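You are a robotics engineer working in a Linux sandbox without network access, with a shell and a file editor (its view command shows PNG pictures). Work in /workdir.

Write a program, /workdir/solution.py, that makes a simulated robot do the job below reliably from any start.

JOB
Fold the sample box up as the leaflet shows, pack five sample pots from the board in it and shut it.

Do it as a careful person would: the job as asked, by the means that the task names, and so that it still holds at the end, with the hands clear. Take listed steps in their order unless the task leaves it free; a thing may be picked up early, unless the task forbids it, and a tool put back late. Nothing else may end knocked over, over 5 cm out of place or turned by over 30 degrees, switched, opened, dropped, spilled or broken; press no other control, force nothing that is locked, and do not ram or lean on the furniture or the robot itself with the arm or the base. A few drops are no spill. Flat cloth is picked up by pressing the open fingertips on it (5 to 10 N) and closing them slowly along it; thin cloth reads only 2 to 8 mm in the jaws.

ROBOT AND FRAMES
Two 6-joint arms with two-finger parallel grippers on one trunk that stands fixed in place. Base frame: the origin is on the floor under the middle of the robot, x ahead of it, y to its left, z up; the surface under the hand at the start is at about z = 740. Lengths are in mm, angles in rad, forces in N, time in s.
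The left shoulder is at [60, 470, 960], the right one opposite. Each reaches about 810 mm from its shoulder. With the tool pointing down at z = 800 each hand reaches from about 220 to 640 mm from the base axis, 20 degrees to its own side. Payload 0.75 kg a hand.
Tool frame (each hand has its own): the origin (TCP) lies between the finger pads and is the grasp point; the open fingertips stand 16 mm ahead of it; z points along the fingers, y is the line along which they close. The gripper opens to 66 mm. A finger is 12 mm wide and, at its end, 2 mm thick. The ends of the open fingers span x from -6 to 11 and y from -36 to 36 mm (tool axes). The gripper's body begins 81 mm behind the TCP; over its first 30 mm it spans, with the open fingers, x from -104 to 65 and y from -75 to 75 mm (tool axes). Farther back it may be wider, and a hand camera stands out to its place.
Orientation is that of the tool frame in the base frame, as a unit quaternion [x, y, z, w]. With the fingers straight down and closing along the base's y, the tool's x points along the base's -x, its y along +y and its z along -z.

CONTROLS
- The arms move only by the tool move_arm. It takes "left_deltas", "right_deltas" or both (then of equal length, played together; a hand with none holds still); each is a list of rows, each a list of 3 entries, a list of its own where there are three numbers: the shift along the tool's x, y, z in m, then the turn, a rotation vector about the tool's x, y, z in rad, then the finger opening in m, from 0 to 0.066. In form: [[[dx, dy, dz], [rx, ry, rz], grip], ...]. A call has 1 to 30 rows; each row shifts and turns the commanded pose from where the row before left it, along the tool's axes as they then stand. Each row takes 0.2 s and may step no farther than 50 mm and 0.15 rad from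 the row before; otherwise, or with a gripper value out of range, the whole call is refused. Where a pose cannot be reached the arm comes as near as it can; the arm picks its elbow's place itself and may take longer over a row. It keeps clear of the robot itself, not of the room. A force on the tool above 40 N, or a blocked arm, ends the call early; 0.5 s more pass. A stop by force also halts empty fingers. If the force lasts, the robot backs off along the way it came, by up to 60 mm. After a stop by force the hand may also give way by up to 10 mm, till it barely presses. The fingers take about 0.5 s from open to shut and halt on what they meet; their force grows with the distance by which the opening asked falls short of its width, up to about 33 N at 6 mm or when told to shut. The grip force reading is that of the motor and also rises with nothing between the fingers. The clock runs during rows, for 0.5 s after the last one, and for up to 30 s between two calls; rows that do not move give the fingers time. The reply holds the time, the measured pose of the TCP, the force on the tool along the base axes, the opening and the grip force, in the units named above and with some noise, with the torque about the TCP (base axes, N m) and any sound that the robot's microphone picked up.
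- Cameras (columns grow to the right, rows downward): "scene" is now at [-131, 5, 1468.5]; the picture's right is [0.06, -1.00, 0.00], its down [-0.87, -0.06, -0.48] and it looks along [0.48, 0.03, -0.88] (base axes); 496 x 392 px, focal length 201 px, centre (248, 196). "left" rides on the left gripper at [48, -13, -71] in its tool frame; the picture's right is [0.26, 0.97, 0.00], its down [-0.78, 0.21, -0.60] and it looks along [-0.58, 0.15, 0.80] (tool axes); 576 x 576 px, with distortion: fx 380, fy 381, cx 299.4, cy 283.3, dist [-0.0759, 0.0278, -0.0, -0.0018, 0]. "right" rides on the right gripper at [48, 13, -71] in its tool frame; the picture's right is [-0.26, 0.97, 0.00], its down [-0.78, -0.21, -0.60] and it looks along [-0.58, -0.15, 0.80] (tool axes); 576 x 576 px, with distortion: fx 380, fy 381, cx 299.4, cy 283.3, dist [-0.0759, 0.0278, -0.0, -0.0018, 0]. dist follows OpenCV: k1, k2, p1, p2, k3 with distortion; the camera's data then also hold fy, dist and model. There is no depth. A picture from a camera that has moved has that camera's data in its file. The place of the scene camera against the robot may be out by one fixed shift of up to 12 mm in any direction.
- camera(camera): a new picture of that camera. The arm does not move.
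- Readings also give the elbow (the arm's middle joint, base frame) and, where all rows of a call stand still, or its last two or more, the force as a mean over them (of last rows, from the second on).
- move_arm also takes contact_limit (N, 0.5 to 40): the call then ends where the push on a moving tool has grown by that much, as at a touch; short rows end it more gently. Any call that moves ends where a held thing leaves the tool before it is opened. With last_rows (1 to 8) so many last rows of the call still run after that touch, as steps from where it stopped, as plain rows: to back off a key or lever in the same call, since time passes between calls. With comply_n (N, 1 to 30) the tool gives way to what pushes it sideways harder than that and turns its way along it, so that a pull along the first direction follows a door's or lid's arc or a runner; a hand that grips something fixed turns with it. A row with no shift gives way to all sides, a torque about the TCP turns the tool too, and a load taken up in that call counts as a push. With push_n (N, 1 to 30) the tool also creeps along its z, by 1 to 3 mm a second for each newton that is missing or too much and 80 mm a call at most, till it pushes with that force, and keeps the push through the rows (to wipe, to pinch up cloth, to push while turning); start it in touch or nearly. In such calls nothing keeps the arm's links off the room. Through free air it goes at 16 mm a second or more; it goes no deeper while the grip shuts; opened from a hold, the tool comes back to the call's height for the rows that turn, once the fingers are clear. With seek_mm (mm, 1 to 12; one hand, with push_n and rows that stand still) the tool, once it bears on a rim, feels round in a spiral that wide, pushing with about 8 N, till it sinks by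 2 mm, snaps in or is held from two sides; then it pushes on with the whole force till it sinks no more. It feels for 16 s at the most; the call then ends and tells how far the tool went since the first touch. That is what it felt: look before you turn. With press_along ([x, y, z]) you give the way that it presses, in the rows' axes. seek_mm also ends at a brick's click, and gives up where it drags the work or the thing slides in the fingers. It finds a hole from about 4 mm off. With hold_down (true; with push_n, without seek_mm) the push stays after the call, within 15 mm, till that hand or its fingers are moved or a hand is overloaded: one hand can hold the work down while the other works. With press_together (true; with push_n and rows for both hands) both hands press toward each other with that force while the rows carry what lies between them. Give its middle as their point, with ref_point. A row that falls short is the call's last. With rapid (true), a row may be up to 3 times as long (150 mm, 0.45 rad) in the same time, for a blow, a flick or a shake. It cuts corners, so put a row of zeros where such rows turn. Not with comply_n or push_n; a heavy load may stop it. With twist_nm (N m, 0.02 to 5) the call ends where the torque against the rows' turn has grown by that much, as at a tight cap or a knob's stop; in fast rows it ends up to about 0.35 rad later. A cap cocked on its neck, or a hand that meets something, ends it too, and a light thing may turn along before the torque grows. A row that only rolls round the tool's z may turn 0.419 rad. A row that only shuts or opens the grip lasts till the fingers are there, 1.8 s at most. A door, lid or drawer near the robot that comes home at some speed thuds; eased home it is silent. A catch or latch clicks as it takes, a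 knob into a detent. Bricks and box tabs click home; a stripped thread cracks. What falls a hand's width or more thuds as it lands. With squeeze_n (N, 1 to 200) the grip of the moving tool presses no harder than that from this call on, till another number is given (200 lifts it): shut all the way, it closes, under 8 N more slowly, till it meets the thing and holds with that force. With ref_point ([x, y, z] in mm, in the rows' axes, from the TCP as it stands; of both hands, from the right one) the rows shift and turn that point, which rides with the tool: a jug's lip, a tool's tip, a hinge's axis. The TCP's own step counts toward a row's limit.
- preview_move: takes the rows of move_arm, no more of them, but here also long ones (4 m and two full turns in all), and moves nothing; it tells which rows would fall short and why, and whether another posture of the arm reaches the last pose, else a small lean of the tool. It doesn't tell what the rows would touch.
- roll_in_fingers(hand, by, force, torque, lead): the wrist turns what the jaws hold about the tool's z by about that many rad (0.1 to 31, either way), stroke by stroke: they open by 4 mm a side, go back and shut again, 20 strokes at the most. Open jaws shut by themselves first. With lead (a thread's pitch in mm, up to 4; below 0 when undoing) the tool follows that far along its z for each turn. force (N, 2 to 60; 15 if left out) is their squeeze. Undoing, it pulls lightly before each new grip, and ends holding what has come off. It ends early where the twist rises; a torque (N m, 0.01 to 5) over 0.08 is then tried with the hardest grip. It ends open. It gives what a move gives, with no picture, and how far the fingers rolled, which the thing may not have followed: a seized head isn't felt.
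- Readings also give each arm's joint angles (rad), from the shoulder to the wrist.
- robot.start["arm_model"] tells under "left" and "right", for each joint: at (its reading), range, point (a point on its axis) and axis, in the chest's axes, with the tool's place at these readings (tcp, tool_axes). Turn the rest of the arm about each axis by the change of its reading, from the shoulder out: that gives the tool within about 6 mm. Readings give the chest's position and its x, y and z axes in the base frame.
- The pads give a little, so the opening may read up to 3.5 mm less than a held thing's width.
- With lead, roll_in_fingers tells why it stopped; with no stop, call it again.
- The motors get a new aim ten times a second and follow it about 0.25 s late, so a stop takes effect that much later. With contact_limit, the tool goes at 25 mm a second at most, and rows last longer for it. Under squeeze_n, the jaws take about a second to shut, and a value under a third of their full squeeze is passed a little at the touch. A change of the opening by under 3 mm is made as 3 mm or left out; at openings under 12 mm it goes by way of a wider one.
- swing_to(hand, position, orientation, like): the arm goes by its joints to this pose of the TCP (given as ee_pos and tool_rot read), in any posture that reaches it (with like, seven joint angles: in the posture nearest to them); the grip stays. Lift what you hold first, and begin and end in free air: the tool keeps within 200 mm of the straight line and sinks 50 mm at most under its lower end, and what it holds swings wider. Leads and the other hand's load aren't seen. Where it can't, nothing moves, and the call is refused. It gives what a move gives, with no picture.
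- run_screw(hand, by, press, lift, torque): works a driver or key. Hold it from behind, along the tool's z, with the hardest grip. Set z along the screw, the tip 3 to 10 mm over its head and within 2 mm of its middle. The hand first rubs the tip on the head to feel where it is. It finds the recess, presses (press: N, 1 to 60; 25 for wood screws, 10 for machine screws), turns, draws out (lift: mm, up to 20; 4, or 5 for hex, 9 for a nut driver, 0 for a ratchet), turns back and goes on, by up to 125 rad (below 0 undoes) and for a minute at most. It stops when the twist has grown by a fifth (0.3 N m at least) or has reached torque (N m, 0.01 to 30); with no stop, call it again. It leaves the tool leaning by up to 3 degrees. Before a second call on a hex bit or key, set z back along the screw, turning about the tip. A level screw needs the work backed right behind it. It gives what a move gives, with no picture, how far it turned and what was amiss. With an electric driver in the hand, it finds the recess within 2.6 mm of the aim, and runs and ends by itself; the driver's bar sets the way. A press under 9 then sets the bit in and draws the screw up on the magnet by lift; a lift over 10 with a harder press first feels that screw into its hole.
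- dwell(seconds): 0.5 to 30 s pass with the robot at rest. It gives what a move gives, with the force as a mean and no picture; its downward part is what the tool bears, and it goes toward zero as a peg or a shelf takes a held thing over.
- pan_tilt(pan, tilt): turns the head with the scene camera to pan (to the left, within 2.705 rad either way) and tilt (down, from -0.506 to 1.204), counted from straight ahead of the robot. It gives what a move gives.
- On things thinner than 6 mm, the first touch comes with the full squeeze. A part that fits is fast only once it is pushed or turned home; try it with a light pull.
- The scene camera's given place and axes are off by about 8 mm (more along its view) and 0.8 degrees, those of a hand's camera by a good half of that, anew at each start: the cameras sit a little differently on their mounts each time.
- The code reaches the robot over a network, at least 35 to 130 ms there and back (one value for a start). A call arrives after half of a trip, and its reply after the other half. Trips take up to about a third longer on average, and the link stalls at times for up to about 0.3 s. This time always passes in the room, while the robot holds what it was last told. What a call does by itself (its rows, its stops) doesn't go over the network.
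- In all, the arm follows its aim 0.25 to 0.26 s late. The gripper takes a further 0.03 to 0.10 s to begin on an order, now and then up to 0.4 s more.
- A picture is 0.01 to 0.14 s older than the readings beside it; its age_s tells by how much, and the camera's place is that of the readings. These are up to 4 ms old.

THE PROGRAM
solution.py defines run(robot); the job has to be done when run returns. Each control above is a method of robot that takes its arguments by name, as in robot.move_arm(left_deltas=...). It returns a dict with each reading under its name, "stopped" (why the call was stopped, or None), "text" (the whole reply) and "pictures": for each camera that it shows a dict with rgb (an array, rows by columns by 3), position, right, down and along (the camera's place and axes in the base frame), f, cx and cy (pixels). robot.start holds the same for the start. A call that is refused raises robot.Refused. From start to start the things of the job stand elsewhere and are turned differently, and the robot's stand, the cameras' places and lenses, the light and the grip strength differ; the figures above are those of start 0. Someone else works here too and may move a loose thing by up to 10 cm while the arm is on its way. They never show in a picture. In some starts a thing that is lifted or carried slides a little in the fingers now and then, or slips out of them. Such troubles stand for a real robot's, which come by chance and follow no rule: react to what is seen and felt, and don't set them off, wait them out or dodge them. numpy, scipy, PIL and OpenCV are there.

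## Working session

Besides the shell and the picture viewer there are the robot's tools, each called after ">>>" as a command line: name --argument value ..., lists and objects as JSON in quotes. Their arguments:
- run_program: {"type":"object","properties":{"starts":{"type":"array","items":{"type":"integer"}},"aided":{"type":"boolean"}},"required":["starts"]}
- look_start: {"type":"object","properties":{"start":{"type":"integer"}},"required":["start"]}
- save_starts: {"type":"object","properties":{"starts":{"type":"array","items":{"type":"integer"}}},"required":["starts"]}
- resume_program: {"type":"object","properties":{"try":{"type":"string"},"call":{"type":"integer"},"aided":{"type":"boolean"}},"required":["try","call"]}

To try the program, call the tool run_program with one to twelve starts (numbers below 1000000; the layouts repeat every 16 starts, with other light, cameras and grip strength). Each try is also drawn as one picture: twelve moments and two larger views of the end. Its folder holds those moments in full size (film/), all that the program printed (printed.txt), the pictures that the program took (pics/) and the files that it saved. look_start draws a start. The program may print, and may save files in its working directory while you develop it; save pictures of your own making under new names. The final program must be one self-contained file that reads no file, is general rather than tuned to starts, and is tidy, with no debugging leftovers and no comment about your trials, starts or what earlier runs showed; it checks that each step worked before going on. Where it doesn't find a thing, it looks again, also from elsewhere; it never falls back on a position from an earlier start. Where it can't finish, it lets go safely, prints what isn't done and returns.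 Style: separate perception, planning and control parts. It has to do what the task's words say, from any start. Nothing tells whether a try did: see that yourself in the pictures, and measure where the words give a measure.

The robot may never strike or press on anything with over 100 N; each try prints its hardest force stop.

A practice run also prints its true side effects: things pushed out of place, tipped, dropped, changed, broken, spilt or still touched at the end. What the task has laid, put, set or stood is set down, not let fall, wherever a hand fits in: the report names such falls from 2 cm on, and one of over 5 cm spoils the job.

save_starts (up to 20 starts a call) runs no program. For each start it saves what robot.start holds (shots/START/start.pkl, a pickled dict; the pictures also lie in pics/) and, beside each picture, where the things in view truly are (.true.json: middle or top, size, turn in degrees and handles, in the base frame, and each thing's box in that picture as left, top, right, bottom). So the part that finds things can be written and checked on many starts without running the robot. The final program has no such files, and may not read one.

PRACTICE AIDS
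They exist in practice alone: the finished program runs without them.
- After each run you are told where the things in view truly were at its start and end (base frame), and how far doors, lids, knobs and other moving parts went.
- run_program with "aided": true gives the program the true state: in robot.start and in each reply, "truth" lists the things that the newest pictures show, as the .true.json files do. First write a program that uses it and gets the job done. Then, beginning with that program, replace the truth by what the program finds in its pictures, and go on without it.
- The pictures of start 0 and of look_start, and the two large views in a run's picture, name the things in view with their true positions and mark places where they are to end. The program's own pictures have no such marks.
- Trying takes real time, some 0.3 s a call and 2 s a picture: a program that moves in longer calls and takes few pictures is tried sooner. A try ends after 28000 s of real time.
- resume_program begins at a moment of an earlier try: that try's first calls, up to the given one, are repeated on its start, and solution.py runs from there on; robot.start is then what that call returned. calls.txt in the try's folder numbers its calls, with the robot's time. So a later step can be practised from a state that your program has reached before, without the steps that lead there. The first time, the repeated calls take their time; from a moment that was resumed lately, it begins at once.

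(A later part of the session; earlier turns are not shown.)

```bash
cd /workdir && wc -l src/*.py && cat src/a_base.py
```

```text
   505 src/a_base.py
   535 src/b_vision.py
   937 src/c_plan.py
   173 src/d_control.py
   638 src/e_job.py
  2788 total
"""Fold a roll-end sample box, pack five pots in it and shut it.

Parts: geometry, models (arms, hands, box), perception, planning, control, and the job itself.
Lengths are in mm. Joint angles are in rad, all other angles in degrees. The box frame has its origin on the table
under the middle of the base panel, Y toward the lid and X to the right as seen from the front wall.
"""
import contextlib
import functools
import itertools
import re
from dataclasses import dataclass, field, replace

import cv2
import numpy as np
from scipy.ndimage import distance_transform_edt, map_coordinates
from scipy.sparse import coo_matrix
from scipy.sparse.csgraph import dijkstra
from scipy.spatial import cKDTree
from scipy.spatial.distance import cdist
from scipy.spatial.transform import Rotation, Slerp


class Trouble(Exception):
    """A step cannot go on as it was planned."""


# ======================================================================================================================
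# Geometry
# ======================================================================================================================

X, Y, Z = np.eye(3)


def sind(angle):
    return np.sin(np.radians(angle))


def cosd(angle):
    return np.cos(np.radians(angle))


def unit(v):
    v = np.asarray(v, float)
    return v / np.maximum(np.linalg.norm(v, axis=-1, keepdims=True), 1e-12)


def spin(axis, angle):
    """Rotation matrices about coordinate axis 0, 1 or 2 for any array of angles in rad."""
    angle = np.asarray(angle, float)
    i, j = (axis + 1) % 3, (axis + 2) % 3
    rot = np.zeros(angle.shape + (3, 3))
    rot[..., axis, axis] = 1
    rot[..., i, i] = rot[..., j, j] = np.cos(angle)
    rot[..., j, i] = np.sin(angle)
    rot[..., i, j] = -rot[..., j, i]
    return rot


def turn(axis, degrees):
    return spin(axis, np.radians(degrees))


def from_rotvec(v):
    return cv2.Rodrigues(np.asarray(v, float))[0]


def to_rotvec(rot):
    return Rotation.from_matrix(rot).as_rotvec()


def rotate(rot, v):
    return (rot @ np.asarray(v, float)[..., None])[..., 0]


def wrap(degrees):
    return (degrees + 180.0) % 360.0 - 180.0


def vectors(x, y, z):
    return np.stack(np.broadcast_arrays(x, y, z), axis=-1).astype(float)


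def ramp(start, end, step):
    """Even values after start, up to and with end, at most step apart."""
    start, end = np.asarray(start, float), np.asarray(end, float)
    count = max(1, int(np.ceil(np.linalg.norm(end - start) / step)))
    return np.linspace(start, end, count + 1)[1:]


def polyline(points, step):
    points = np.asarray(points, float)
    return np.concatenate([points[:1]] + [ramp(a, b, step) for a, b in zip(points, points[1:])])


@dataclass
class Frame:
    origin: np.ndarray
    rot: np.ndarray

    @staticmethod
    def flat(x, y, yaw, z=0.0):
        return Frame(np.array([x, y, z], float), turn(2, yaw))

    @staticmethod
    def of_step(step):
        """The frame that is shifted by the first three numbers and turned by the last three."""
        return Frame(np.array(step[:3], float), from_rotvec(np.radians(step[3:])))

    def __matmul__(self, inner):
        return Frame(self.out(inner.origin), self.rot @ inner.rot)

    def inverse(self):
        return Frame(self.into(np.zeros(3)), self.rot.T)

    def out(self, points):
        return np.asarray(points, float) @ self.rot.T + self.origin

    def into(self, points):
        return (np.asarray(points, float) - self.origin) @ self.rot


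@dataclass
class Solid:
    """A block whose upright edges may be rounded off, up to a cylinder."""
    frame: Frame
    half: tuple
    rounding: float = 0.0

    def distance(self, points):
        beyond = np.abs(self.frame.into(points)) - self.half
        flat = beyond[..., :2] + self.rounding
        side = np.hypot(*np.moveaxis(np.maximum(flat, 0), -1, 0)) + np.minimum(flat.max(-1), 0) - self.rounding
        top = beyond[..., 2]
        return np.hypot(np.maximum(side, 0), np.maximum(top, 0)) + np.minimum(np.maximum(side, top), 0)

    def hides(self, eye, points, margin=0.0):
        start = self.frame.into(eye)
        ray = self.frame.into(points) - start + 1e-9
        half = np.add(self.half, margin)
        one, other = (-half - start) / ray, (half - start) / ray
        return np.maximum(np.minimum(one, other).max(-1), 0) < np.minimum(np.maximum(one, other).min(-1), 1)


# ======================================================================================================================
# Models: arms and hands
# ======================================================================================================================

HANDS = ('left', 'right')
OTHER = {'left': 'right', 'right': 'left'}
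TABLE_Z = 740.0
SHOULDER = {'left': np.array([60.0, 470.0, 960.0]), 'right': np.array([60.0, -470.0, 960.0])}
UPPER_ARM, FOREARM, WRIST_TO_TCP = np.array([59.5, 0.0, 300.0]), 300.0, 199.8
JOINT_RANGE = np.array([[-3.054, 3.054], [-1.815, 1.2217], [0.3, 3.107],
                        [-3.054, 3.054], [0.25, 2.199], [-3.054, 3.054]])
JOINT_STIFFNESS = np.array([75.0, 262.0, 330.0, 70.0, 145.0, 18.0])
FULL_GAP, TIP_AHEAD, PADS = 66.0, 16.0, np.array([4.0, 0.0, 8.0])
TABLE = Solid(Frame.flat(510, 200, 0, TABLE_Z), (290, 500, 100))
PLINTH = Solid(Frame.flat(-67, 0, 0, 805), (250, 700, 33))
COLUMN = Solid(Frame.flat(0, 0, 0, 400), (85, 85, 400), 85)


class Arm:
    """Where the links of one arm are, for an array of joint angles."""

    def __init__(self, hand, q):
        q = np.asarray(q, float)
        waist = spin(2, q[..., 0])
        upper = waist @ spin(1, q[..., 1])
        fore = upper @ spin(1, q[..., 2])
        rolled = fore @ spin(2, q[..., 3])
        self.rot = rolled @ spin(1, q[..., 4]) @ spin(2, q[..., 5])
        self.shoulder = np.broadcast_to(SHOULDER[hand], q.shape[:-1] + (3,))
        self.elbow = self.shoulder + upper @ UPPER_ARM
        self.wrist = self.elbow + fore[..., 2] * FOREARM
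        self.tcp = self.wrist + self.rot[..., 2] * WRIST_TO_TCP
        self.axes = np.stack([waist[..., 2], waist[..., 1], waist[..., 1], fore[..., 2], rolled[..., 1],
                              self.rot[..., 2]], axis=-2)
        self.pivots = np.stack([self.shoulder] * 2 + [self.elbow] + [self.wrist] * 3, axis=-2)

    def torques(self, point, force):
        """Joint torques in N m that go with a force at a point of the hand."""
        levers = np.cross(self.axes, point[..., None, :] - self.pivots)
        return (levers * np.asarray(force, float)[..., None, :]).sum(-1) / 1000

    def weight_torques(self):
        fore = self.wrist - self.elbow
        masses = [(0.8, self.shoulder + 0.75 * (self.elbow - self.shoulder), 1), (0.35, self.elbow + 0.35 * fore, 2),
                  (0.42, self.elbow + 0.83 * fore, 3), (0.12, self.wrist + 46 * self.rot[..., 2], 4),
                  (0.75, self.wrist + self.rot @ np.array([-10.0, 0.0, 110.0]), 5)]
        return sum(self.torques(place, -9.81 * mass * Z) * (np.arange(6) <= last) for mass, place, last in masses)

    def balls(self, gap):
        """Centres of the balls that cover fingers, hand and forearm, in the order of BALL_RADII."""
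        hand = hand_balls(gap) @ np.swapaxes(self.rot, -1, -2) + self.tcp[..., None, :]
        fore = self.wrist[..., None, :] + FOREARM_BALLS[:, None] * (self.elbow - self.wrist)[..., None, :]
        return np.concatenate([hand, fore], axis=-2)


def solve_arm(hand, tcp, rot):
    """Joint angles for tool poses, elbow up and wrist bent down. Beyond its length the arm is stretched out."""
    x, y, z = np.moveaxis(tcp - rot[..., 2] * WRIST_TO_TCP - SHOULDER[hand], -1, 0)
    upper, offset = np.linalg.norm(UPPER_ARM), np.arctan2(UPPER_ARM[0], UPPER_ARM[2])
    cosine = np.clip((x * x + y * y + z * z - upper ** 2 - FOREARM ** 2) / (2 * upper * FOREARM), -1, 1)
    bend = np.arccos(cosine)
    waist = np.arctan2(y, x)
    shoulder = np.arctan2(np.hypot(x, y), z) - np.arctan2(FOREARM * np.sin(bend), upper + FOREARM * cosine) - offset
    wrist = np.swapaxes(spin(2, waist) @ spin(1, shoulder + bend + offset), -1, -2) @ rot
    return np.stack([waist, shoulder, bend + offset, np.arctan2(wrist[..., 1, 2], wrist[..., 0, 2]),
                     np.arccos(np.clip(wrist[..., 2, 2], -1, 1)), np.arctan2(wrist[..., 2, 1], -wrist[..., 2, 0])], -1)


def cover_hand():
    """Balls (x, y, z, radius) in the tool frame, for shut fingers, and the finger that each one rides on."""
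    finger = [(x, y, z, r) for xs, y, z, r in [((1, 7), 1.7, 13, 2.6), ((-1, 9), 4, 4, 4), ((-3, 10), 6, -6, 6),
                                               ((-5, 12), 9, -18, 8), ((-10, 3, 16), 13, -33, 10),
                                               ((-16, 2, 19), 16, -48, 12), ((-10, 10), 17, -64, 12)] for x in xs]
    body = [(x, y, -85, 13) for x in (-9, 9) for y in (-64, -43, -21, 0, 21, 43, 64)]
    body += [(x, y, z, 20) for x in (-19, -2) for y in (-13, 13) for z in (-110, -135)]
    body += [(x, y, z, 17) for x, z in ((-97, -113), (-76, -121), (-50, -118)) for y in (-9, 9)]
    body += [(x, y, -84, 14) for x in (32, 52) for y in (-13, 13)]
    body += [(-3, 0, z, 40) for z in (-165, -195)]
    balls = [(x, side * y, z, r) for side in (-1, 1) for x, y, z, r in finger] + body
    return np.array(balls, float), np.repeat([-1.0, 1.0, 0.0], [len(finger), len(finger), len(body)])


HAND_BALLS, BALL_SIDES = cover_hand()
FOREARM_BALLS = np.linspace(0.15, 0.9, 6)
BALL_RADII = np.r_[HAND_BALLS[:, 3], np.full(len(FOREARM_BALLS), 36.0)]
ON_FINGER = np.r_[BALL_SIDES != 0, np.zeros(len(FOREARM_BALLS), bool)]


def hand_balls(gap):
    return HAND_BALLS[:, :3] + np.multiply.outer(np.asarray(gap, float) / 2, BALL_SIDES)[..., None] * Y


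def hand_rot(heading=0.0, tilt=0.0, lean=0.0, flip=1):
    """Fingers down, closing along the heading; the wrist tilts toward the heading and leans to the left of it.

    The finger at flip * y of the tool is the one that lies ahead."""
    upright = np.array([[0.0, flip, 0.0], [flip, 0.0, 0.0], [0.0, 0.0, -1.0]])
    return turn(2, heading) @ turn(1, tilt) @ turn(0, -np.asarray(lean, float)) @ upright


def fingertip(rot, side=0, gap=0.0):
    """In the tool frame, the lowest point of one finger's end (side +-1) or the point between the two (side 0)."""
    return vectors(4 - 5 * np.clip(10 * rot[..., 2, 0], -1, 1), np.multiply(side, gap) / 2, TIP_AHEAD)


@dataclass
class Stroke:
    """Poses of a hand in a row, with the finger gap, the opening to ask for, and the force to exert at the tip."""
    tcp: np.ndarray
    rot: np.ndarray
    tip: np.ndarray
    gap: np.ndarray
    grip: np.ndarray
    force: np.ndarray

    @staticmethod
    def of_tip(points, rot, gap=0.0, side=0, grip=None, force=(0, 0, 0)):
        points, rot = np.atleast_2d(np.asarray(points, float)), np.asarray(rot, float).reshape(-1, 3, 3)
        count = max(len(points), len(rot), np.size(gap), np.size(grip), len(np.atleast_2d(force)))
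        rot, gap = np.broadcast_to(rot, (count, 3, 3)), np.broadcast_to(np.asarray(gap, float), count)
        points = np.broadcast_to(points, (count, 3))
        grip = np.clip(np.broadcast_to(gap if grip is None else grip, count), 0, FULL_GAP)
        return Stroke(points - rotate(rot, fingertip(rot, side, gap)), rot, points, gap, grip,
                      np.broadcast_to(np.asarray(force, float), (count, 3)))

    @staticmethod
    def of_pads(points, rot, gap=0.0):
        """Poses with the middle of the finger pads at these points."""
        return Stroke.of_tip(points + rotate(rot, fingertip(rot) - PADS), rot, gap)

    def __len__(self):
        return len(self.tcp)

    def __add__(self, other):
        return Stroke(*(np.concatenate(pair) for pair in zip(vars(self).values(), vars(other).values())))

    def __getitem__(self, rows):
        rows = [rows] if np.isscalar(rows) else rows
        return Stroke(*(part[rows] for part in vars(self).values()))

    def placed(self, frame):
        return Stroke(frame.out(self.tcp), frame.rot @ self.rot, frame.out(self.tip), self.gap, self.grip,
                      self.force @ frame.rot.T)

    def shifted(self, by):
        return replace(self, tcp=self.tcp + by, tip=self.tip + by)

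    def turned(self, rot):
        """The same way of the tip, with the hand turned about it."""
        return replace(self, tcp=self.tip + (self.tcp - self.tip) @ rot.T, rot=rot @ self.rot)

    def onward(self, by, step):
        """A straight move on from the last pose."""
        shifts = ramp(np.zeros(3), by, step)
        return self[[-1] * len(shifts)].shifted(shifts)

    def pushing(self, force):
        return replace(self, force=np.broadcast_to(np.asarray(force, float), self.force.shape))

    def widened(self, by):
        """The same way of one fingertip, with the other finger so much farther from it."""
        across = self.rot[..., 1]
        side = np.sign(((self.tip - self.tcp) * across).sum(-1, keepdims=True))
        return replace(self, tcp=self.tcp - side * across * by / 2, gap=self.gap + by,
                       grip=np.clip(self.grip + by, 0, FULL_GAP))

    def shut(self):
        return replace(self, grip=np.zeros(len(self)))

    def opened(self, gap):
        return replace(self, gap=np.full(len(self), float(gap)), grip=np.full(len(self), float(gap)))


# ======================================================================================================================
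# Models: the box and the things around it
# ======================================================================================================================

CARD = 3.0
POT_RADIUS, POT_HEIGHT, POT_LID, POT_COUNT = 21.0, 25.0, 9.0, 5
BOARD_HALF = (80.0, 120.0, 4.5)
LEAFLET_SHEET = np.array([(-210, -96.5, 0), (210, -96.5, 0), (210, 40, 265), (-210, 40, 265)])
TAB_SPAN, TAB_LENGTH, SLOT_SPAN, SLOT_ROW = (39, 72), 2.8, (38, 74), (-69.5, -65.5)


@dataclass
class Panel:
    """A panel of the flat blank: its outline, the middle of its crease, and the heading from it to its parent."""
    parent: str
    crease: tuple
    heading: float
    outline: list

    def __post_init__(self):
        self.outline = np.array(self.outline, float)
        self.frame = Frame.flat(*self.crease, self.heading)
        self.length = -self.frame.into(vectors(*self.outline.T, 0))[:, 0].min()

    def mirrored(self):
        return Panel(self.parent.replace('right', 'left'), (-self.crease[0], self.crease[1]), 180 - self.heading,
                     self.outline[::-1] * (-1, 1))

    def folded(self, angle):
        """The move that takes the flat panel to this angle against its parent."""
        hinge = self.frame.origin + Z * CARD / 2
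        rot = self.frame.rot @ turn(1, angle) @ self.frame.rot.T
        return Frame(hinge - rot @ hinge, rot)


def cut_blank():
    def both(half):
        return half + [(-x, y) for x, y in half[::-1]]

    panels = {
        'base': Panel('', (0, 0), 0, both([(101.5, -74), (101.5, 74)])),
        'right side': Panel('base', (101.5, 0), 180, [(101.5, -70.7), (150.8, -70.7), (150.8, 70.8), (101.5, 70.8)]),
        'right front ear': Panel('right side', (126, -70.7), 90,
                                 [(104.2, -70.7), (104.2, -129.8), (139, -129.8), (148.7, -110), (148.7, -70.7)]),
        'right back ear': Panel('right side', (126, 70.8), -90,
                                [(103.5, 70.8), (148.5, 70.8), (148.5, 108.5), (138.5, 128.6), (103.5, 128.6)]),
        'front wall': Panel('base', (0, -74), 90, both([(102.4, -123.4), (102.4, -74)])),
        'wall top': Panel('front wall', (0, -123.4), 90, both([(98.3, -130.1), (98.5, -123.4)])),
        'inner wall': Panel('wall top', (0, -130.1), 90, both([(96.7, -175.6), (98.3, -130.1)])),
        'back wall': Panel('base', (0, 74), -90, both([(101.3, 74), (101.3, 123.2)])),
        'lid': Panel('back wall', (0, 123.2), -90, both([(96.8, 123.2), (96.8, 261.2)])),
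        'right lid wing': Panel('lid', (96.8, 207), 180, [(96.8, 129), (106.5, 133), (115.8, 140.7), (125.7, 153.5),
                                                          (136.4, 174.6), (136.4, 239), (96.8, 253.8)]),
        'lid flap': Panel('lid', (0, 261.5), -90, both([(90.8, 261.5), (79.3, 300)])),
    }
    panels.update({name.replace('right', 'left'): p.mirrored() for name, p in panels.items() if 'right' in name})
    return panels


PANELS = cut_blank()


def lineage(name):
    """A panel and those that it hangs on."""
    return [name] + lineage(PANELS[name].parent) if name else []


@dataclass
class Box:
    x: float
    y: float
    yaw: float
    angles: dict = field(default_factory=lambda: dict.fromkeys(list(PANELS)[1:], 0.0))

    @property
    def frame(self):
        return on_table(self.place)

    @property
    def place(self):
        return np.array([self.x, self.y, self.yaw])

    def at(self, place):
        return Box(*map(float, place), dict(self.angles))

    def bent(self, angles):
        return Box(self.x, self.y, self.yaw, {**self.angles, **angles})

    def panel_frames(self):
        """For each panel, the frame that takes its points in the flat blank to where they now are."""
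        frames = {'base': self.frame}
        for name, angle in self.angles.items():
            frames[name] = frames[PANELS[name].parent] @ PANELS[name].folded(angle)
        return frames

    def solids(self):
        result = {}
        for name, frame in self.panel_frames().items():
            low, high = PANELS[name].outline.min(0), PANELS[name].outline.max(0)
            result[name] = Solid(frame @ Frame.flat(*(low + high) / 2, 0, CARD / 2), (*(high - low) / 2, CARD / 2))
        return result

    def raised_solids(self):
        return {name: solid for name, solid in self.solids().items() if solid.frame.origin[2] > TABLE_Z + 1.5 * CARD}

    def rim(self, step, hung_on=('base',)):
        """Points along the outlines of these panels and of all that hang on them."""
        rims = [np.empty((0, 3))]
        for name, frame in self.panel_frames().items():
            if set(lineage(name)) & set(hung_on):
                corners = np.r_[PANELS[name].outline, PANELS[name].outline[:1]]
                rims.append(frame.out(polyline(vectors(*corners.T, CARD / 2), step)[1:]))
        return np.concatenate(rims)


def apart(box, other):
    """How far the corners of two bases lie from each other, at the most."""
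    corners = vectors(*PANELS['base'].outline.T, 0)
    return np.linalg.norm(box.frame.out(corners) - other.frame.out(corners), axis=1).max()


def on_table(place):
    return Frame.flat(*place, TABLE_Z)


def board_solid(place):
    return Solid(on_table(place) @ Frame.flat(0, 0, 0, BOARD_HALF[2]), BOARD_HALF)


def leaflet_solids(place):
    """The leaning sheet and the plate that it stands on."""
    if place is None:
        return []
    (half, foot, _), (_, top, height) = LEAFLET_SHEET[1:3]
    sheet = Frame(np.array([0, (foot + top) / 2, height / 2]), turn(0, np.degrees(np.arctan2(height, top - foot))))
    return [Solid(on_table(place) @ sheet, (half, np.hypot(height, top - foot) / 2, 2)),
            Solid(on_table(place) @ Frame.flat(0, 0, 0, 10), (half, -foot, 10))]


def pot_solid(foot, margin=0.0):
    radius, half = POT_RADIUS + margin, POT_HEIGHT / 2
    return Solid(Frame.flat(foot[0], foot[1], 0, foot[2] + half), (radius, radius, half + margin), radius)


@dataclass
class World:
    """All that is known of the table: places of box, board and leaflet, feet of loose pots, spots of packed ones."""
    box: Box
    board: np.ndarray
    leaflet: np.ndarray
    pots: list
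    packed: list = field(default_factory=list)

    def things(self):
        return [board_solid(self.board), *leaflet_solids(self.leaflet), *map(pot_solid, self.pots)]

    def fixtures(self):
        return [PLINTH, COLUMN, *self.things()]

    def screens(self):
        """The things that may hide a part of the box."""
        return self.things() + self.contents()

    def contents(self):
        return [pot_solid(self.box.frame.out([x, y, CARD])) for x, y in self.packed]

    def foot(self, x, y):
        """The point on which a pot would stand here: in the box, on the board or on the table."""
        point = np.array([x, y, TABLE_Z])
        if self.in_box(point):
            return point + CARD * Z
        return point + 2 * BOARD_HALF[2] * Z if board_solid(self.board).distance(point + Z) < 0 else point

    def in_box(self, point):
        return bool((np.abs(self.box.frame.into(point)[:2]) < PANELS['base'].outline.max(0)).all())

    def may_stand(self, x, y):
        """Whether a pot outside the box can be here."""
        point, solids = self.foot(x, y) + POT_HEIGHT * Z, [PLINTH, *leaflet_solids(self.leaflet)]
        return not self.in_box(point) and all(solid.distance(point) > 0 for solid in solids)

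    def without(self, pot):
        return replace(self, pots=[other for other in self.pots if np.linalg.norm(other - pot) > POT_RADIUS])

    def bent(self, angles):
        return replace(self, box=self.box.bent(angles))

    def at(self, place):
        return replace(self, box=self.box.at(place))
```

```bash
cd /workdir && cat src/b_vision.py
```

```text
# ======================================================================================================================
# Perception: models of the things are laid over the pictures and moved until their edges match
# ======================================================================================================================

# How the logarithms of red, green and blue rise from the surroundings into a thing; UNKNOWN takes any change.
CARD_TONE, BOARD_TONE, WHITE_TONE, UNKNOWN = np.array([[-1.2, 3.4, -1.2], [-3, 6.3, -3], [0, 0, 0.8], [0, 0, 0]])
ANY_TONES = np.array([[0, 1, 0], [-1, 2, -1], [1.5, 0, -1.5]], np.float32)
CLEAR_EDGE = 0.2
JOINT_DOUBT = np.radians([0.5, 1.2, 1.5, 2.0, 3.0, 2.0])
MOUNT_DOUBT = {'scene': (8, 8, 8, 0.8, 0.8, 0.8), 'left': (4, 4, 4, 0.3, 0.3, 0.3), 'right': (4, 4, 4, 0.3, 0.3, 0.3)}
POSE_DOUBT = (0.8, 0.8, 0.8, 0.2, 0.2, 0.2)
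SEARCHED = (440, 0), (250, 560)


@dataclass
class Calibration:
    """Where a camera is said to sit on its hand, and how the arm and the camera differ from what is said."""
    seat: Frame = None
    joints: np.ndarray = field(default_factory=lambda: np.zeros(6))
    shift: np.ndarray = field(default_factory=lambda: np.zeros(3))
    mount: np.ndarray = field(default_factory=lambda: np.zeros(6))


def read_pose(reading, hand):
    return np.array(reading[hand + '_ee_pos'], float), Rotation.from_quat(reading[hand + '_tool_rot']).as_matrix()


def read_joints(reading, hand):
    return solve_arm(hand, *read_pose(reading, hand))


def read_gap(reading, hand):
    return float(np.clip(reading[hand + '_finger_gap'], 0, FULL_GAP))


def read_camera(picture):
    axes = Rotation.from_matrix(np.column_stack([picture['right'], picture['down'], picture['along']]))
    return Frame(np.array(picture['position'], float), axes.as_matrix())


def first_calibrations(start):
    seats = {hand: Frame(*read_pose(start, hand)).inverse() @ read_camera(start['pictures'][hand]) for hand in HANDS}
    return {camera: Calibration(seats.get(camera)) for camera in ('scene',) + HANDS}


class View:
    """One picture and the place of the camera that took it."""

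    def __init__(self, camera, picture, reading, calibrations):
        self.camera, self.calibrations = camera, calibrations
        self.tones = np.log(cv2.GaussianBlur(picture['rgb'].astype(np.float32), (0, 0), 0.8) + 10)
        self.focal = np.array([picture['f'], picture.get('fy', picture['f'])])
        self.centre = np.array([picture['cx'], picture['cy']])
        self.distortion = np.array(picture.get('dist', np.zeros(5)), float)
        self.joints = {hand: read_joints(reading, hand) for hand in HANDS}
        self.gaps = {hand: read_gap(reading, hand) for hand in HANDS}
        self.mounted = calibrations[camera].seat or read_camera(picture)
        if camera in HANDS:
            tool = read_camera(picture) @ self.mounted.inverse()
            self.joints[camera] = solve_arm(camera, tool.origin, tool.rot)
        self.nudge = np.zeros(6)
        self.blind = self.find_blind()

    def carrier(self):
        """The true frame of the hand that carries the camera."""
        if self.camera not in HANDS:
            return Frame.flat(0, 0, 0)
        calibration = self.calibrations[self.camera]
        arm = Arm(self.camera, self.joints[self.camera] + calibration.joints)
        return Frame(arm.tcp + calibration.shift, arm.rot) @ Frame.of_step(self.nudge)

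    def frame(self):
        return self.carrier() @ self.mounted @ Frame.of_step(self.calibrations[self.camera].mount)

    def project(self, points):
        """Pixels of points given in the camera's frame."""
        flat = points[..., :2] / np.maximum(points[..., 2:], 1)
        x, y = flat[..., 0], flat[..., 1]
        k1, k2, p1, p2, _ = self.distortion
        r2 = np.minimum(x * x + y * y, 2.5)
        skew = np.stack([2 * p1 * x * y + p2 * (r2 + 2 * x * x), p1 * (r2 + 2 * y * y) + 2 * p2 * x * y], -1)
        return (flat * (1 + k1 * r2 + k2 * r2 * r2)[..., None] + skew) * self.focal + self.centre

    def rays(self, pixels):
        matrix = np.array([[self.focal[0], 0, self.centre[0]], [0, self.focal[1], self.centre[1]], Z])
        flat = cv2.undistortPoints(np.asarray(pixels, float).reshape(-1, 1, 2), matrix, self.distortion)[:, 0]
        return unit(vectors(*flat.T, 1)) @ self.frame().rot.T

    def find_blind(self, cell=4):
        """The pixels in which the robot itself, or the rim of the picture, is in the way."""
        rows, columns = self.tones.shape[:2]
        grid = np.stack(np.meshgrid(np.arange(cell / 2, columns, cell), np.arange(cell / 2, rows, cell)), -1)
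        eye, rays = self.frame().origin, self.rays(grid)
        blind = PLINTH.hides(eye, eye + 1500 * rays, 6)
        for hand in HANDS:
            if hand == self.camera:
                centres, radii = self.carrier().out(hand_balls(self.gaps[hand])) - eye, HAND_BALLS[:, 3] + 3
                centres, radii = centres[BALL_SIDES != 0], radii[BALL_SIDES != 0]
            else:
                arm = Arm(hand, self.joints[hand] + self.calibrations[hand].joints)
                centres, radii = arm.balls(self.gaps[hand]) - eye, BALL_RADII + 8
            ahead = np.maximum(rays @ centres.T, 0)
            blind |= ((centres ** 2).sum(-1) - ahead ** 2 < radii ** 2).any(-1)
        blind = cv2.resize(blind.reshape(grid.shape[:2]).astype(np.uint8), (columns, rows), interpolation=0)
        return np.pad(blind[3:-3, 3:-3], 3, constant_values=1) > 0

    def index(self, pixels):
        rows, columns = self.blind.shape
        return (np.clip(pixels[..., 1] + 0.5, 0, rows - 1).astype(int),
                np.clip(pixels[..., 0] + 0.5, 0, columns - 1).astype(int))

    def match(self, inner, outer, tone):
        """For each row of pairs of points in the camera's frame, how well the pairs lie across edges."""
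        inner, outer = self.index(self.project(inner)), self.index(self.project(outer))
        strength = edge_strength(self.tones[inner] - self.tones[outer], tone) / CLEAR_EDGE
        return (np.clip(strength - 0.4, -0.4, 1) * ~(self.blind[inner] | self.blind[outer])).mean(-1)


def edge_strength(change, tone):
    strength = (change * tone).sum(-1)
    if tone.any(-1).all():
        return strength
    return np.where(tone.any(-1), strength, np.linalg.norm(change @ ANY_TONES.T, axis=-1))


@dataclass
class Edges:
    """Points on the edges of a thing, each with the way along and out of the edge, its tone and the part it is on."""
    points: np.ndarray
    along: np.ndarray
    outward: np.ndarray
    tone: np.ndarray
    part: np.ndarray

    @staticmethod
    def of_outline(corners, step, tone, part=0, closed=True):
        """For corners that run counterclockwise round a flat face."""
        corners = np.asarray(corners, float)
        ends = np.roll(corners, -1, axis=0)
        normal = unit(np.cross(corners - corners[0], ends - corners[0]).sum(0))
        points, along = [], []
        for a, b in zip(corners, ends if closed else ends[:-1]):
            count = int(np.linalg.norm(b - a) / step + 0.3)
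            points += [a + (b - a) * (i + 0.5) / count for i in range(count)]
            along += [unit(b - a)] * count
        return Edges(np.array(points), np.array(along), np.cross(along, normal), np.tile(tone, (len(points), 1)),
                     np.full(len(points), part))

    def __len__(self):
        return len(self.points)

    def __add__(self, other):
        return Edges(*(np.concatenate(pair) for pair in zip(vars(self).values(), vars(other).values())))

    def __getitem__(self, chosen):
        return Edges(*(part[chosen] for part in vars(self).values()))

    def placed(self, frames):
        origins, rots = np.array([f.origin for f in frames])[self.part], np.array([f.rot for f in frames])[self.part]
        return Edges(rotate(rots, self.points) + origins, rotate(rots, self.along), rotate(rots, self.outward),
                     self.tone, np.zeros_like(self.part))


class Shape:
    """A rigid thing on the table, with the numbers that place it: x, y and yaw."""

    def __init__(self, values, outline=None):
        self.values, self.outline = np.array(values, float), outline

    def frames(self, view):
        return [on_table(self.values[:3])]

    def edges(self, view):
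        return self.outline


def trace_blank():
    """The edges of all panels, and for each point on a crease the number of the panel that turns about it."""
    def rectangle(xs, ys):
        return vectors(np.take(sorted(xs), (0, 1, 1, 0)), np.take(sorted(ys), (0, 0, 1, 1)), CARD)

    names, traced, creases = list(PANELS), [], []
    for number, (name, panel) in enumerate(PANELS.items()):
        corners = vectors(*panel.outline.T, CARD)
        if cv2.contourArea(panel.outline.astype(np.float32), oriented=True) < 0:
            corners = corners[::-1]
        edges = Edges.of_outline(corners, 5, CARD_TONE, number)
        crease = np.zeros(len(edges), int)
        for other, neighbour in enumerate(PANELS.values()):
            beyond = (edges.points + 1.2 * edges.outward)[:, :2]
            meets = [cv2.pointPolygonTest(neighbour.outline.astype(np.float32), tuple(p), False) > 0 for p in beyond]
            if other != number:
                crease[meets] = max(number, other)
        if name == 'inner wall':
            on_tab = (np.abs(np.abs(edges.points[:, 0]) - np.mean(TAB_SPAN)) < np.ptp(TAB_SPAN) / 2)
            edges.points[on_tab & (edges.outward[:, 1] < -0.9), 1] -= TAB_LENGTH
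        traced.append(edges)
        creases.append(crease)
    for side in (-1, 1):
        slot = Edges.of_outline(rectangle(np.multiply(side, SLOT_SPAN), SLOT_ROW), 4, -CARD_TONE, names.index('base'))
        traced.append(slot)
        creases.append(np.zeros(len(slot), int))
    return sum(traced[1:], traced[0]), np.concatenate(creases)


BLANK_EDGES, BLANK_CREASES = trace_blank()


class BoxShape(Shape):
    """The box, with the angle of every panel after its place. Panels in doubt, and what hangs on them, are left out."""

    def __init__(self, box, in_doubt=()):
        super().__init__(np.r_[box.place, list(box.angles.values())])
        self.shown = np.array([not set(lineage(name)) & set(in_doubt) for name in PANELS])

    @property
    def box(self):
        return Box(*self.values[:3], dict(zip(list(PANELS)[1:], self.values[3:])))

    def frames(self, view):
        return list(self.box.panel_frames().values())

    def edges(self, view):
        frames, eye = self.frames(view), view.frame().origin
        angles = np.r_[90.0, self.values[3:]]
        marked = (np.abs(angles[BLANK_CREASES]) > 30) & self.shown[BLANK_CREASES] & self.shown[BLANK_EDGES.part]
        edges, creased = BLANK_EDGES[marked], BLANK_CREASES[marked] > 0
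        raised = np.array([frame.rot[2, 2] < 0.97 or frame.out(PANELS[name].frame.origin)[2] > TABLE_Z + 8
                           for name, frame in zip(PANELS, frames)])[edges.part]
        edges.tone[raised | creased] = UNKNOWN
        edges.points[raised, 2] = CARD / 2
        placed = edges.placed(frames)
        near = placed.points + 5 * unit(eye - placed.points)
        hidden = [solid.hides(eye, near) & (edges.part != part)
                  for part, solid in enumerate(self.box.solids().values()) if self.shown[part]]
        return edges[~np.any(hidden, axis=0)]


class PotShape(Shape):
    """A pot, placed by x, y, an idle yaw and the height of its foot over the table."""

    def frames(self, view):
        return [Frame.flat(*self.values[:2], 0, TABLE_Z + self.values[3])]

    def edges(self, view):
        circle = np.linspace(0, 360, 36, endpoint=False)
        outward = vectors(cosd(circle), sind(circle), 0)
        rim = Edges(POT_RADIUS * outward + POT_HEIGHT * Z, np.cross(Z, outward), outward,
                    np.tile(WHITE_TONE, (len(circle), 1)), np.zeros(len(circle), int))
        rim.points[outward @ self.frames(view)[0].into(view.frame().origin) > POT_RADIUS, 2] -= POT_LID
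        return rim


class Fingers(Shape):
    """The two open fingers of the hand that carries the camera."""

    def frames(self, view):
        return [view.carrier()]

    def edges(self, view):
        lines = []
        for side in (-1, 1):
            inner, outer = vectors([-1.14, 9.12], side * (view.gaps[view.camera] / 2 - 0.18), TIP_AHEAD)
            corners = [inner + vectors(-10.2, 2.4 * side, -30), inner, outer, outer + vectors(5, 10.7 * side, -25)]
            lines.append(Edges.of_outline(corners, 1.6, UNKNOWN, closed=False))
        return lines[0] + lines[1]


class Sighting:
    """One thing in one view: where its edges should show, and where edges do show nearby."""

    def __init__(self, view, shape, screens=()):
        self.view, self.shape, self.screens = view, shape, screens

    def visible(self):
        edges = self.shape.edges(self.view)
        points, frame = edges.placed(self.shape.frames(self.view)).points, self.view.frame()
        local = frame.into(points)
        seen = local[:, 2] > 20
        if not isinstance(self.shape, Fingers):
            seen &= ~self.view.blind[self.view.index(self.view.project(local))]
        for solid in self.screens:
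            seen &= ~solid.hides(frame.origin, points)
        return edges[seen]

    def pixels(self, offset=0.0):
        points = self.edges.placed(self.shape.frames(self.view)).points
        return self.view.project(self.view.frame().into(points + offset))

    def measure(self, reach):
        self.edges = self.visible()
        placed, pixels = self.edges.placed(self.shape.frames(self.view)), self.pixels()
        self.normals = unit(self.pixels(placed.along) - pixels)[:, ::-1] * (1, -1)
        self.normals *= np.sign(((self.pixels(placed.outward) - pixels) * self.normals).sum(-1) + 1e-9)[:, None]
        self.found, self.weights = pixels, np.zeros(len(pixels))
        if not len(pixels):
            return
        steps = np.arange(-reach - 1.5, reach + 1.6, 0.5)
        line = (pixels[:, None] + steps[:, None] * self.normals[:, None]).astype(np.float32)
        tones = cv2.remap(self.view.tones, line, None, cv2.INTER_LINEAR, borderMode=cv2.BORDER_REPLICATE)
        strength, steps = edge_strength(tones[:, :-4] - tones[:, 4:], self.edges.tone[:, None]), steps[2:-2]
        best = np.argmax((strength * np.exp(-0.5 * (steps / reach) ** 2))[:, 1:-1], axis=1) + 1
        before, peak, after = (strength[np.arange(len(best)), best + k] for k in (-1, 0, 1))
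        between = np.clip((before - after) / np.minimum(before + after - 2 * peak, -1e-6) / 2, -1, 1)
        self.found = pixels + (steps[best] + between / 2)[:, None] * self.normals
        self.weights = np.clip(2 * peak / CLEAR_EDGE - 0.3, 0, 1)

    def misses(self):
        return ((self.found - self.pixels()) * self.normals).sum(-1)

    def agreement(self):
        """For each visible point of an edge, how far the picture bears it out."""
        self.measure(4)
        return self.weights * (np.abs(self.misses()) < 2.2)


def adjust(sightings, unknowns, reaches):
    """Changes the unknowns, given as (values, expected values, doubts), till the models' edges match the pictures."""
    free = [(values, i, mean, doubt) for values, means, doubts in unknowns
            for i, (mean, doubt) in enumerate(zip(np.broadcast_to(means, len(values)).tolist(), doubts)) if doubt > 0]
    for reach in reaches:
        for sighting in sightings:
            sighting.measure(reach)
        misses = np.concatenate([s.misses() for s in sightings])
        weights = np.concatenate([s.weights for s in sightings])
        slopes = np.zeros((len(misses), len(free)))
        for column, (values, i, _, doubt) in enumerate(free):
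            values[i] += doubt / 100
            slopes[:, column] = 100 * (misses - np.concatenate([s.misses() for s in sightings]))
            values[i] -= doubt / 100
        astray, step = np.array([(mean - values[i]) / doubt for values, i, mean, doubt in free]), np.zeros(len(free))
        for _ in range(8):
            trust = slopes.T * weights / (1 + ((misses - slopes @ step) / (reach / 4)) ** 2) / 4
            step = np.linalg.solve(trust @ slopes + np.eye(len(free)), trust @ misses + astray)
        for (values, i, _, doubt), change in zip(free, step):
            values[i] += change * doubt


def grid(*axes):
    return np.stack(np.meshgrid(*axes, indexing='ij'), -1).reshape(-1, len(axes))


def around(middle, reach, step):
    return middle + step * np.arange(-round(reach / step), round(reach / step) + 1)


def rate_places(view, shape, places, slack, count=110):
    """How well the picture shows the thing at each of many places (x, y, yaw), give or take the slack."""
    edges = shape.edges(view).placed(shape.frames(view))
    edges = edges[np.unique(np.linspace(0, len(edges) - 1, count).astype(int))]
    home, camera = on_table(shape.values[:3]), view.frame()
    pairs = [home.into(edges.points + way * slack * edges.outward) for way in (-1, 1)]
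    ratings = []
    for some in np.array_split(places, len(places) // 2000 + 1):
        rots, origins = np.swapaxes(turn(2, some[:, 2]), 1, 2), vectors(some[:, :1], some[:, 1:2], TABLE_Z)
        ratings.append(view.match(*(camera.into(points @ rots + origins) for points in pairs), edges.tone))
    return np.concatenate(ratings)


def search(view, shape, places, step, yaw_step):
    """Puts the thing at the best of these places, which lie a step apart; tells how well it shows there."""
    ratings = rate_places(view, shape, places, step)
    best = places[np.argsort(ratings)[-40:]]
    finer = (best[:, None] + grid(*[around(0, s / 2, s / 4) for s in (step, step, yaw_step)])).reshape(-1, 3)
    ratings = rate_places(view, shape, finer, max(step / 2, 3.0), 300)
    shape.values[:3] = finer[np.argmax(ratings)]
    return ratings.max()


def align(view, shape, reach):
    """Turns a hand's view by up to so many degrees, till the thing shows where it is held to be."""
    edges = Sighting(view, shape).visible().placed(shape.frames(view))
    camera, hand = view.frame(), view.carrier()
    turns = grid(around(0, reach, 0.8), around(0, reach, 0.8), around(0, reach, 2.0))
    rots = Rotation.from_rotvec(turns, degrees=True).as_matrix()
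    slack = 0.014 * np.linalg.norm(edges.points - camera.origin, axis=1, keepdims=True)
    inner, outer = (camera.into(edges.points + way * slack * edges.outward) @ rots for way in (-1, 1))
    ratings = view.match(inner, outer, edges.tone)
    rot = view.mounted.rot @ rots[np.argmax(ratings)] @ view.mounted.rot.T
    pivot = hand.into(camera.origin)
    view.nudge[:] = np.r_[pivot - rot @ pivot, np.degrees(to_rotvec(rot))]
    view.blind = view.find_blind()


def match_view(view, shape, screens):
    """Finds how far a hand is from where it reads, from a thing of known place; tells how well the thing then shows."""
    align(view, shape, 7)
    sighting = Sighting(view, shape, screens)
    adjust([sighting], [(view.nudge, 0, (25, 25, 25, 4, 4, 4))], (12, 8, 5, 3))
    return sighting.agreement().mean()


def find_mount(view):
    """From the sight of its own fingers, finds where a hand's camera sits."""
    fingers, mount = Fingers([]), view.calibrations[view.camera].mount
    sighting = Sighting(view, fingers)
    mount[:] = 0
    sighting.measure(1)
    shifts = grid(around(0, 13, 1), around(0, 12, 1), around(0, 14, 2))
    pixels = view.project(view.mounted.into(sighting.edges.points) - shifts[:, None])
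    tones = cv2.GaussianBlur(view.tones, (0, 0), 1.5)
    change = tones[view.index(pixels - 3 * sighting.normals)] - tones[view.index(pixels + 3 * sighting.normals)]
    mount[:3] = shifts[np.argmax(np.minimum(edge_strength(change, UNKNOWN), 0.4).mean(-1))]
    adjust([sighting], [(mount, 0, MOUNT_DOUBT[view.camera])], (8, 5, 3))
    return sighting.agreement().mean()


def calibrate(views, shape):
    """Finds the errors of the arms and cameras, together with the place of the box, from several views of it."""
    calibrations, sightings = views[0].calibrations, [Sighting(view, shape) for view in views]
    unknowns = [(shape.values, shape.values, (30, 30, 10))]
    for camera in sorted({view.camera for view in views}):
        unknowns.append((calibrations[camera].mount, 0, MOUNT_DOUBT[camera]))
        if camera in HANDS:
            unknowns += [(calibrations[camera].joints, 0, JOINT_DOUBT),
                         (calibrations[camera].shift, 0, (1.5, 1.5, 1.5))]
    for view in views:
        if view.camera in HANDS:
            sightings.append(Sighting(view, Fingers([])))
            unknowns.append((view.nudge, 0, POSE_DOUBT))
    adjust(sightings, unknowns, (5, 4, 3))
    return [s.agreement().mean() for s in sightings]


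def find_blank(view):
    shape = BoxShape(Box(400, 0, 0))
    search(view, shape, grid(np.arange(190, 680, 14.0), np.arange(-480, 560, 14.0), np.arange(-180, 180, 6.0)), 14, 6)
    sighting = Sighting(view, shape)
    adjust([sighting], [(shape.values, shape.values, (30, 30, 10))], (3, 2))
    return shape if sighting.agreement().sum() > 130 else None


def find_pots(view, middle, reach, foot, least=0.45):
    """The pots that stand at this height near a place, the clearest first."""
    eye = view.frame().origin
    step = max(2.0, np.linalg.norm(eye - vectors(*middle, TABLE_Z)) / 250)
    places = grid(around(middle[0], reach[0], step), around(middle[1], reach[1], step), [0.0])
    ratings = rate_places(view, PotShape([*middle, 0, foot]), places, 2 + step / 2)
    pots = []
    while ratings.max() > least and len(pots) < 2 * POT_COUNT:
        pot = PotShape([*places[np.argmax(ratings)], foot])
        adjust([Sighting(view, pot)], [(pot.values, pot.values, (5, 5))], (4, 3))
        ratings[np.linalg.norm(places[:, :2] - pot.values[:2], axis=1) < 1.7 * POT_RADIUS] = -1
        pots.append(vectors(*pot.values[:2], TABLE_Z + foot))
    return pots


def board_shape(place):
    corners = vectors(*(np.array([(-1, -1), (1, -1), (1, 1), (-1, 1)]) * BOARD_HALF[:2]).T, 2 * BOARD_HALF[2])
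    return Shape(place, Edges.of_outline(corners, 5, BOARD_TONE))


def find_board(view, pots):
    middle = np.median(pots, axis=0)
    shape = board_shape([*middle[:2], 0])
    places = grid(around(middle[0], 60, 6), around(middle[1], 60, 6), np.arange(0, 180, 3.0))
    inside = np.abs(rotate(turn(2, -places[:, 2:]), np.array(pots) - vectors(places[:, :1], places[:, 1:2], 0)))
    carried = (inside[..., :2] < np.array(BOARD_HALF[:2]) - POT_RADIUS / 2).all(-1).sum(-1)
    search(view, shape, places[carried == carried.max()], 6, 3)
    adjust([Sighting(view, shape, map(pot_solid, pots))], [(shape.values, shape.values, (4, 4, 2))], (2,))
    return shape.values


def refind_board(view, place):
    """The board stays where it was unless it shows clearly better somewhere near."""
    shape = board_shape(place)
    before = search(view, shape, np.array([place]), 6, 3)
    after = search(view, shape, grid(around(place[0], 114, 6), around(place[1], 114, 6), around(place[2], 30, 3)), 6, 3)
    return shape.values if after > before + 0.1 else place


def find_leaflet(view):
    """The place of the leaflet, which faces the robot, or None."""
    shape = Shape([600, 400, -90], Edges.of_outline(LEAFLET_SHEET, 8, WHITE_TONE))
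    places = grid(np.arange(300, 950, 16.0), np.arange(-800, 800, 16.0), np.arange(-150, -29, 5.0))
    if search(view, shape, places, 16, 5) < 0.4:
        return None
    adjust([Sighting(view, shape)], [(shape.values, shape.values, (10, 10, 4))], (3, 2))
    return shape.values


def find_world(view, box):
    """The things around the blank, or None if the pots on their board do not show."""
    pots = find_pots(view, *SEARCHED, 2 * BOARD_HALF[2], 0.5)[:POT_COUNT]
    return World(box, find_board(view, pots), find_leaflet(view), pots) if len(pots) > 2 else None


def fit_box(view, box, screens, reaches=(12, 8, 5, 3), in_doubt=()):
    """Fits a box that is nearly right to a view, and tells how well the view bears it out, from 0 to 1."""
    shape = BoxShape(box, in_doubt)
    sighting = Sighting(view, shape, screens)
    doubts = [6, 6, 2] + [4 * (angle > 10) for angle in box.angles.values()]
    adjust([sighting], [(shape.values, shape.values.copy(), doubts), (view.nudge, 0, POSE_DOUBT)], reaches)
    agreement = sighting.agreement()
    weights = 1 + sighting.edges.tone.any(-1)
    return shape.box, (weights * agreement).sum() / (weights.sum() + 20)


def find_box(view, box, screens, reach, sweep, in_doubt=()):
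    """Looks for the box, in the shape that it is held to have, within so many mm and degrees of its last place."""
    shape = BoxShape(box, in_doubt)
    step = np.linalg.norm(view.frame().origin - box.frame.origin) / 60
    yaw_step = step / 2.5
    places = grid(around(box.x, reach, step), around(box.y, reach, step), around(box.yaw, sweep, yaw_step))
    search(view, shape, places, step, yaw_step)
    return fit_box(view, shape.box, screens, (6, 4, 3), in_doubt)


def find_angles(sights, screens, in_doubt):
    """The angles of the panels in doubt, each given with the most that it can be, from views and the box in them.

    Each panel hangs on the one before it, and the first two are looked for together. An edge of a picture that the
    rest of the box accounts for tells nothing about them."""
    def accounted_for(view, box):
        sighting = Sighting(view, BoxShape(box, in_doubt), screens)
        clear = sighting.agreement() > 0.5
        return cKDTree(sighting.pixels()[clear])

    def support(angles):
        total = 0.0
        for (view, box), known in zip(sights, knowns):
            sighting = Sighting(view, BoxShape(box.bent(angles), names[len(angles):]), screens)
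            agreement = sighting.agreement()
            total += (agreement[moving[sighting.edges.part] & (known.query(sighting.pixels())[0] > 4)] - 0.6).sum()
        return total

    names, found, knowns = list(in_doubt), {}, [accounted_for(*sight) for sight in sights]
    moving = np.array([bool(set(names) & set(lineage(name))) for name in PANELS])
    for group in filter(None, (names[:2], names[2:])):
        tried = grid(*(np.arange(0, in_doubt[name], min(2.0 + len(group), 300 / PANELS[name].length))
                       for name in group))
        found = max(({**found, **dict(zip(group, angles))} for angles in tried), key=support)
    return found
```

```bash
cd /workdir && cat src/d_control.py && python final.py && cp solution.py tmp/final_v20.py && cp -r src tmp/src_v20 && python -m pyflakes solution.py 2>&1 | head
```

```text
# ======================================================================================================================
# Control
# ======================================================================================================================

SAG = np.array([0.0, 2.1, 2.0, 6.0, 3.0, 0.0]) / 1000
FRICTION = np.array([0.3, 5.6, 4.5, 2.3, 3.3, 2.5]) / 1000
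FRICTION_PER_LOAD = np.array([0.0, 1.0, 1.0, 5.0, 3.0, 0.0]) / 1000
ROW_SHIFT, ROW_TURN, ROW_JOINT, ROWS_PER_CALL, MOST_PAUSES, MOST_ERROR = 42.0, 0.14, 0.17, 30, 8, 9.0


@dataclass
class Servo:
    """What is known of one arm: the joint angles ordered and aimed at, and the way that each joint last went."""
    ordered: np.ndarray
    aim: np.ndarray
    grip: float
    drift: np.ndarray = field(default_factory=lambda: np.zeros(6))


class Rig:
    """Moves the soft arms to true poses, allowing for their calibration, sag, friction and load."""

    def __init__(self, robot):
        self.robot, self.reading, self.clicks = robot, robot.start, 0
        self.calibration = first_calibrations(robot.start)
        self.servo = {hand: Servo(self.read_joints(hand), self.read_joints(hand), self.gap(hand)) for hand in HANDS}

    def forget_calibration(self):
        self.calibration = first_calibrations(self.robot.start)

    def read_joints(self, hand):
        return read_joints(self.reading, hand)

    def joints(self, hand):
        return self.read_joints(hand) + self.calibration[hand].joints

    def gap(self, hand):
        return read_gap(self.reading, hand)

    def balls(self, hand):
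        return Arm(hand, self.joints(hand)).balls(self.gap(hand))[None]

    def force(self, hand):
        return np.array(self.reading[hand + '_ft_force'], float)

    def pose(self, hand, side=0):
        """Where the hand truly is, as a stroke of one pose."""
        arm, gap = Arm(hand, self.joints(hand)), self.gap(hand)
        tip = arm.tcp + self.calibration[hand].shift + arm.rot @ fingertip(arm.rot, side, gap)
        return Stroke.of_tip(tip, arm.rot, gap, side, self.servo[hand].grip)

    def locate(self, hand, stroke):
        """Where the point of the hand truly is that the stroke's last pose has as its tip."""
        now = self.pose(hand)
        return now.tcp[0] + now.rot[0] @ stroke.rot[-1].T @ (stroke.tip[-1] - stroke.tcp[-1])

    def within_reach(self, hand, stroke):
        return joint_room(solve_arm(hand, stroke.tcp - self.calibration[hand].shift, stroke.rot)) > -15

    def follow(self, hand, stroke, **options):
        """Plays a stroke; tells whether it ran to its end."""
        calibration = self.calibration[hand]
        if not self.within_reach(hand, stroke).all():
            raise Trouble(f'a pose is beyond the reach of the {hand} arm')
        joints = solve_arm(hand, stroke.tcp - calibration.shift, stroke.rot)
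        load = Arm(hand, joints).torques(stroke.tip - calibration.shift, stroke.force)
        return self.follow_joints(hand, joints, stroke.grip, load, **options)

    def follow_joints(self, hand, joints, grips, load=0.0, carrying=False, **options):
        """Unless a thing is being carried, it is no reason to stop that the fingers lose touch."""
        servo, other = self.servo[hand], self.servo[OTHER[hand]]
        orders, grips = self.orders_for(hand, joints, load), np.broadcast_to(grips, len(joints))
        done, pauses = 0, 0
        while done < len(orders):
            rows, served, kept = [], [], other.ordered
            for number in range(done, len(orders)):
                more = self.rows_between(hand, servo.ordered, orders[number], grips[number])
                if len(rows) + len(more) > ROWS_PER_CALL and rows:
                    break
                rows, served = rows + more, served + [number] * len(more)
                servo.ordered, servo.grip = orders[number], float(grips[number])
            done = served[-1] + 1
            if not self.call('move_arm', **{hand + '_deltas': rows}, **options):
                row, pauses = re.search(r'row (\d+).*left the tool', self.reading['stopped']), pauses + 1
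                if carrying or not row or pauses > MOST_PAUSES:
                    return False
                self.restore(OTHER[hand], kept)
                done = min(served[int(row[1]) - 1] + 1, len(orders) - 1)
        return True

    def orders_for(self, hand, joints, load):
        servo, aims = self.servo[hand], joints - self.calibration[hand].joints
        weights = Arm(hand, joints).weight_torques()
        orders = aims + load / JOINT_STIFFNESS - SAG * weights
        for aim, order, weight in zip(aims, orders, weights):
            servo.drift, servo.aim = np.clip(servo.drift + (aim - servo.aim) / 0.004, -1, 1), aim
            order += servo.drift * (FRICTION + FRICTION_PER_LOAD * np.abs(weight))
        return np.clip(orders, JOINT_RANGE[:, 0] + 0.002, JOINT_RANGE[:, 1] - 0.002)

    def restore(self, hand, order):
        """Gives a hand back the order that a stop has taken from it."""
        servo = self.servo[hand]
        rows, servo.ordered = self.rows_between(hand, servo.ordered, order, servo.grip), order
        self.call('move_arm', **{hand + '_deltas': rows})

    @staticmethod
    def rows_between(hand, start, end, grip):
        for count in itertools.count(max(1, int(np.ceil(np.abs(end - start).max() / ROW_JOINT)))):
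            arm = Arm(hand, np.linspace(start, end, count + 1))
            back = np.swapaxes(arm.rot[:-1], 1, 2)
            shifts, turns = rotate(back, np.diff(arm.tcp, axis=0)), to_rotvec(back @ arm.rot[1:])
            if np.linalg.norm(shifts, axis=1).max() <= ROW_SHIFT and np.linalg.norm(turns, axis=1).max() <= ROW_TURN:
                return [[list(shift / 1000), list(by), float(grip) / 1000] for shift, by in zip(shifts, turns)]

    def call(self, control, **arguments):
        try:
            self.reading = getattr(self.robot, control)(**arguments)
        except self.robot.Refused as refusal:
            for hand in HANDS:
                self.lose_step(hand)
            raise Trouble(f'{control} was refused: {refusal}') from None
        self.clicks += str(self.reading.get('heard')).count('click')
        if self.reading['stopped']:
            for hand in HANDS:
                self.lose_step(hand)
        return not self.reading['stopped']

    def lose_step(self, hand):
        """After a stop the robot holds the arm where it is, without pushing; its aim is no longer known exactly."""
        self.servo[hand].ordered = self.read_joints(hand) - SAG * Arm(hand, self.joints(hand)).weight_torques()

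    def regain_step(self, hand):
        """In free air, sets the robot's aim to the one on record, which rows can only change by steps."""
        arm = Arm(hand, self.servo[hand].ordered)
        with contextlib.suppress(Trouble):
            self.call('swing_to', hand=hand, position=arm.tcp.tolist(), like=list(self.reading[hand + '_joint angles']),
                      orientation=Rotation.from_matrix(arm.rot).as_quat().tolist())

    def move(self, hand, stroke, **options):
        if not self.follow(hand, stroke, **options):
            raise Trouble(f'the {hand} hand was stopped: {self.reading["stopped"]}')

    def wait(self, seconds):
        self.call('dwell', seconds=seconds)

    def touch(self, hand, stroke):
        """Follows a stroke that ends on a level surface, and sets the hand's height by it; tells the error found."""
        calibration = self.calibration[hand]
        self.move(hand, stroke)
        error = self.locate(hand, stroke)[2] - stroke.tip[-1, 2]
        if abs(error) > MOST_ERROR:
            raise Trouble(f'the {hand} hand has not come down where it should')
        calibration.shift, self.servo[hand].aim = calibration.shift - Z * error, self.read_joints(hand)
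        return error

    def press(self, hand, pose, newtons):
        """Feels for the level surface that the pose names, from just above it, and presses a fingertip on it."""
        calibration, shift = self.calibration[hand], self.calibration[hand].shift
        try:
            error = self.touch(hand, pose[[0] * 3].shifted(vectors(0, 0, [6, 3, 1])) + pose.pushing(-3 * Z))
            error += self.touch(hand, pose[[0, 0]].pushing(-newtons * Z))
            if abs(error) > MOST_ERROR or self.force(hand)[2] < newtons / 4:
                raise Trouble(f'the {hand} hand does not press where it should')
        except Trouble:
            calibration.shift = shift
            raise

    def picture(self, camera):
        self.wait(0.5)
        reply = self.robot.camera(camera=camera)
        return View(camera, reply['pictures'][camera], self.reading, self.calibration)
2762 lines; long: 0
python3.13: No module named pyflakes
```

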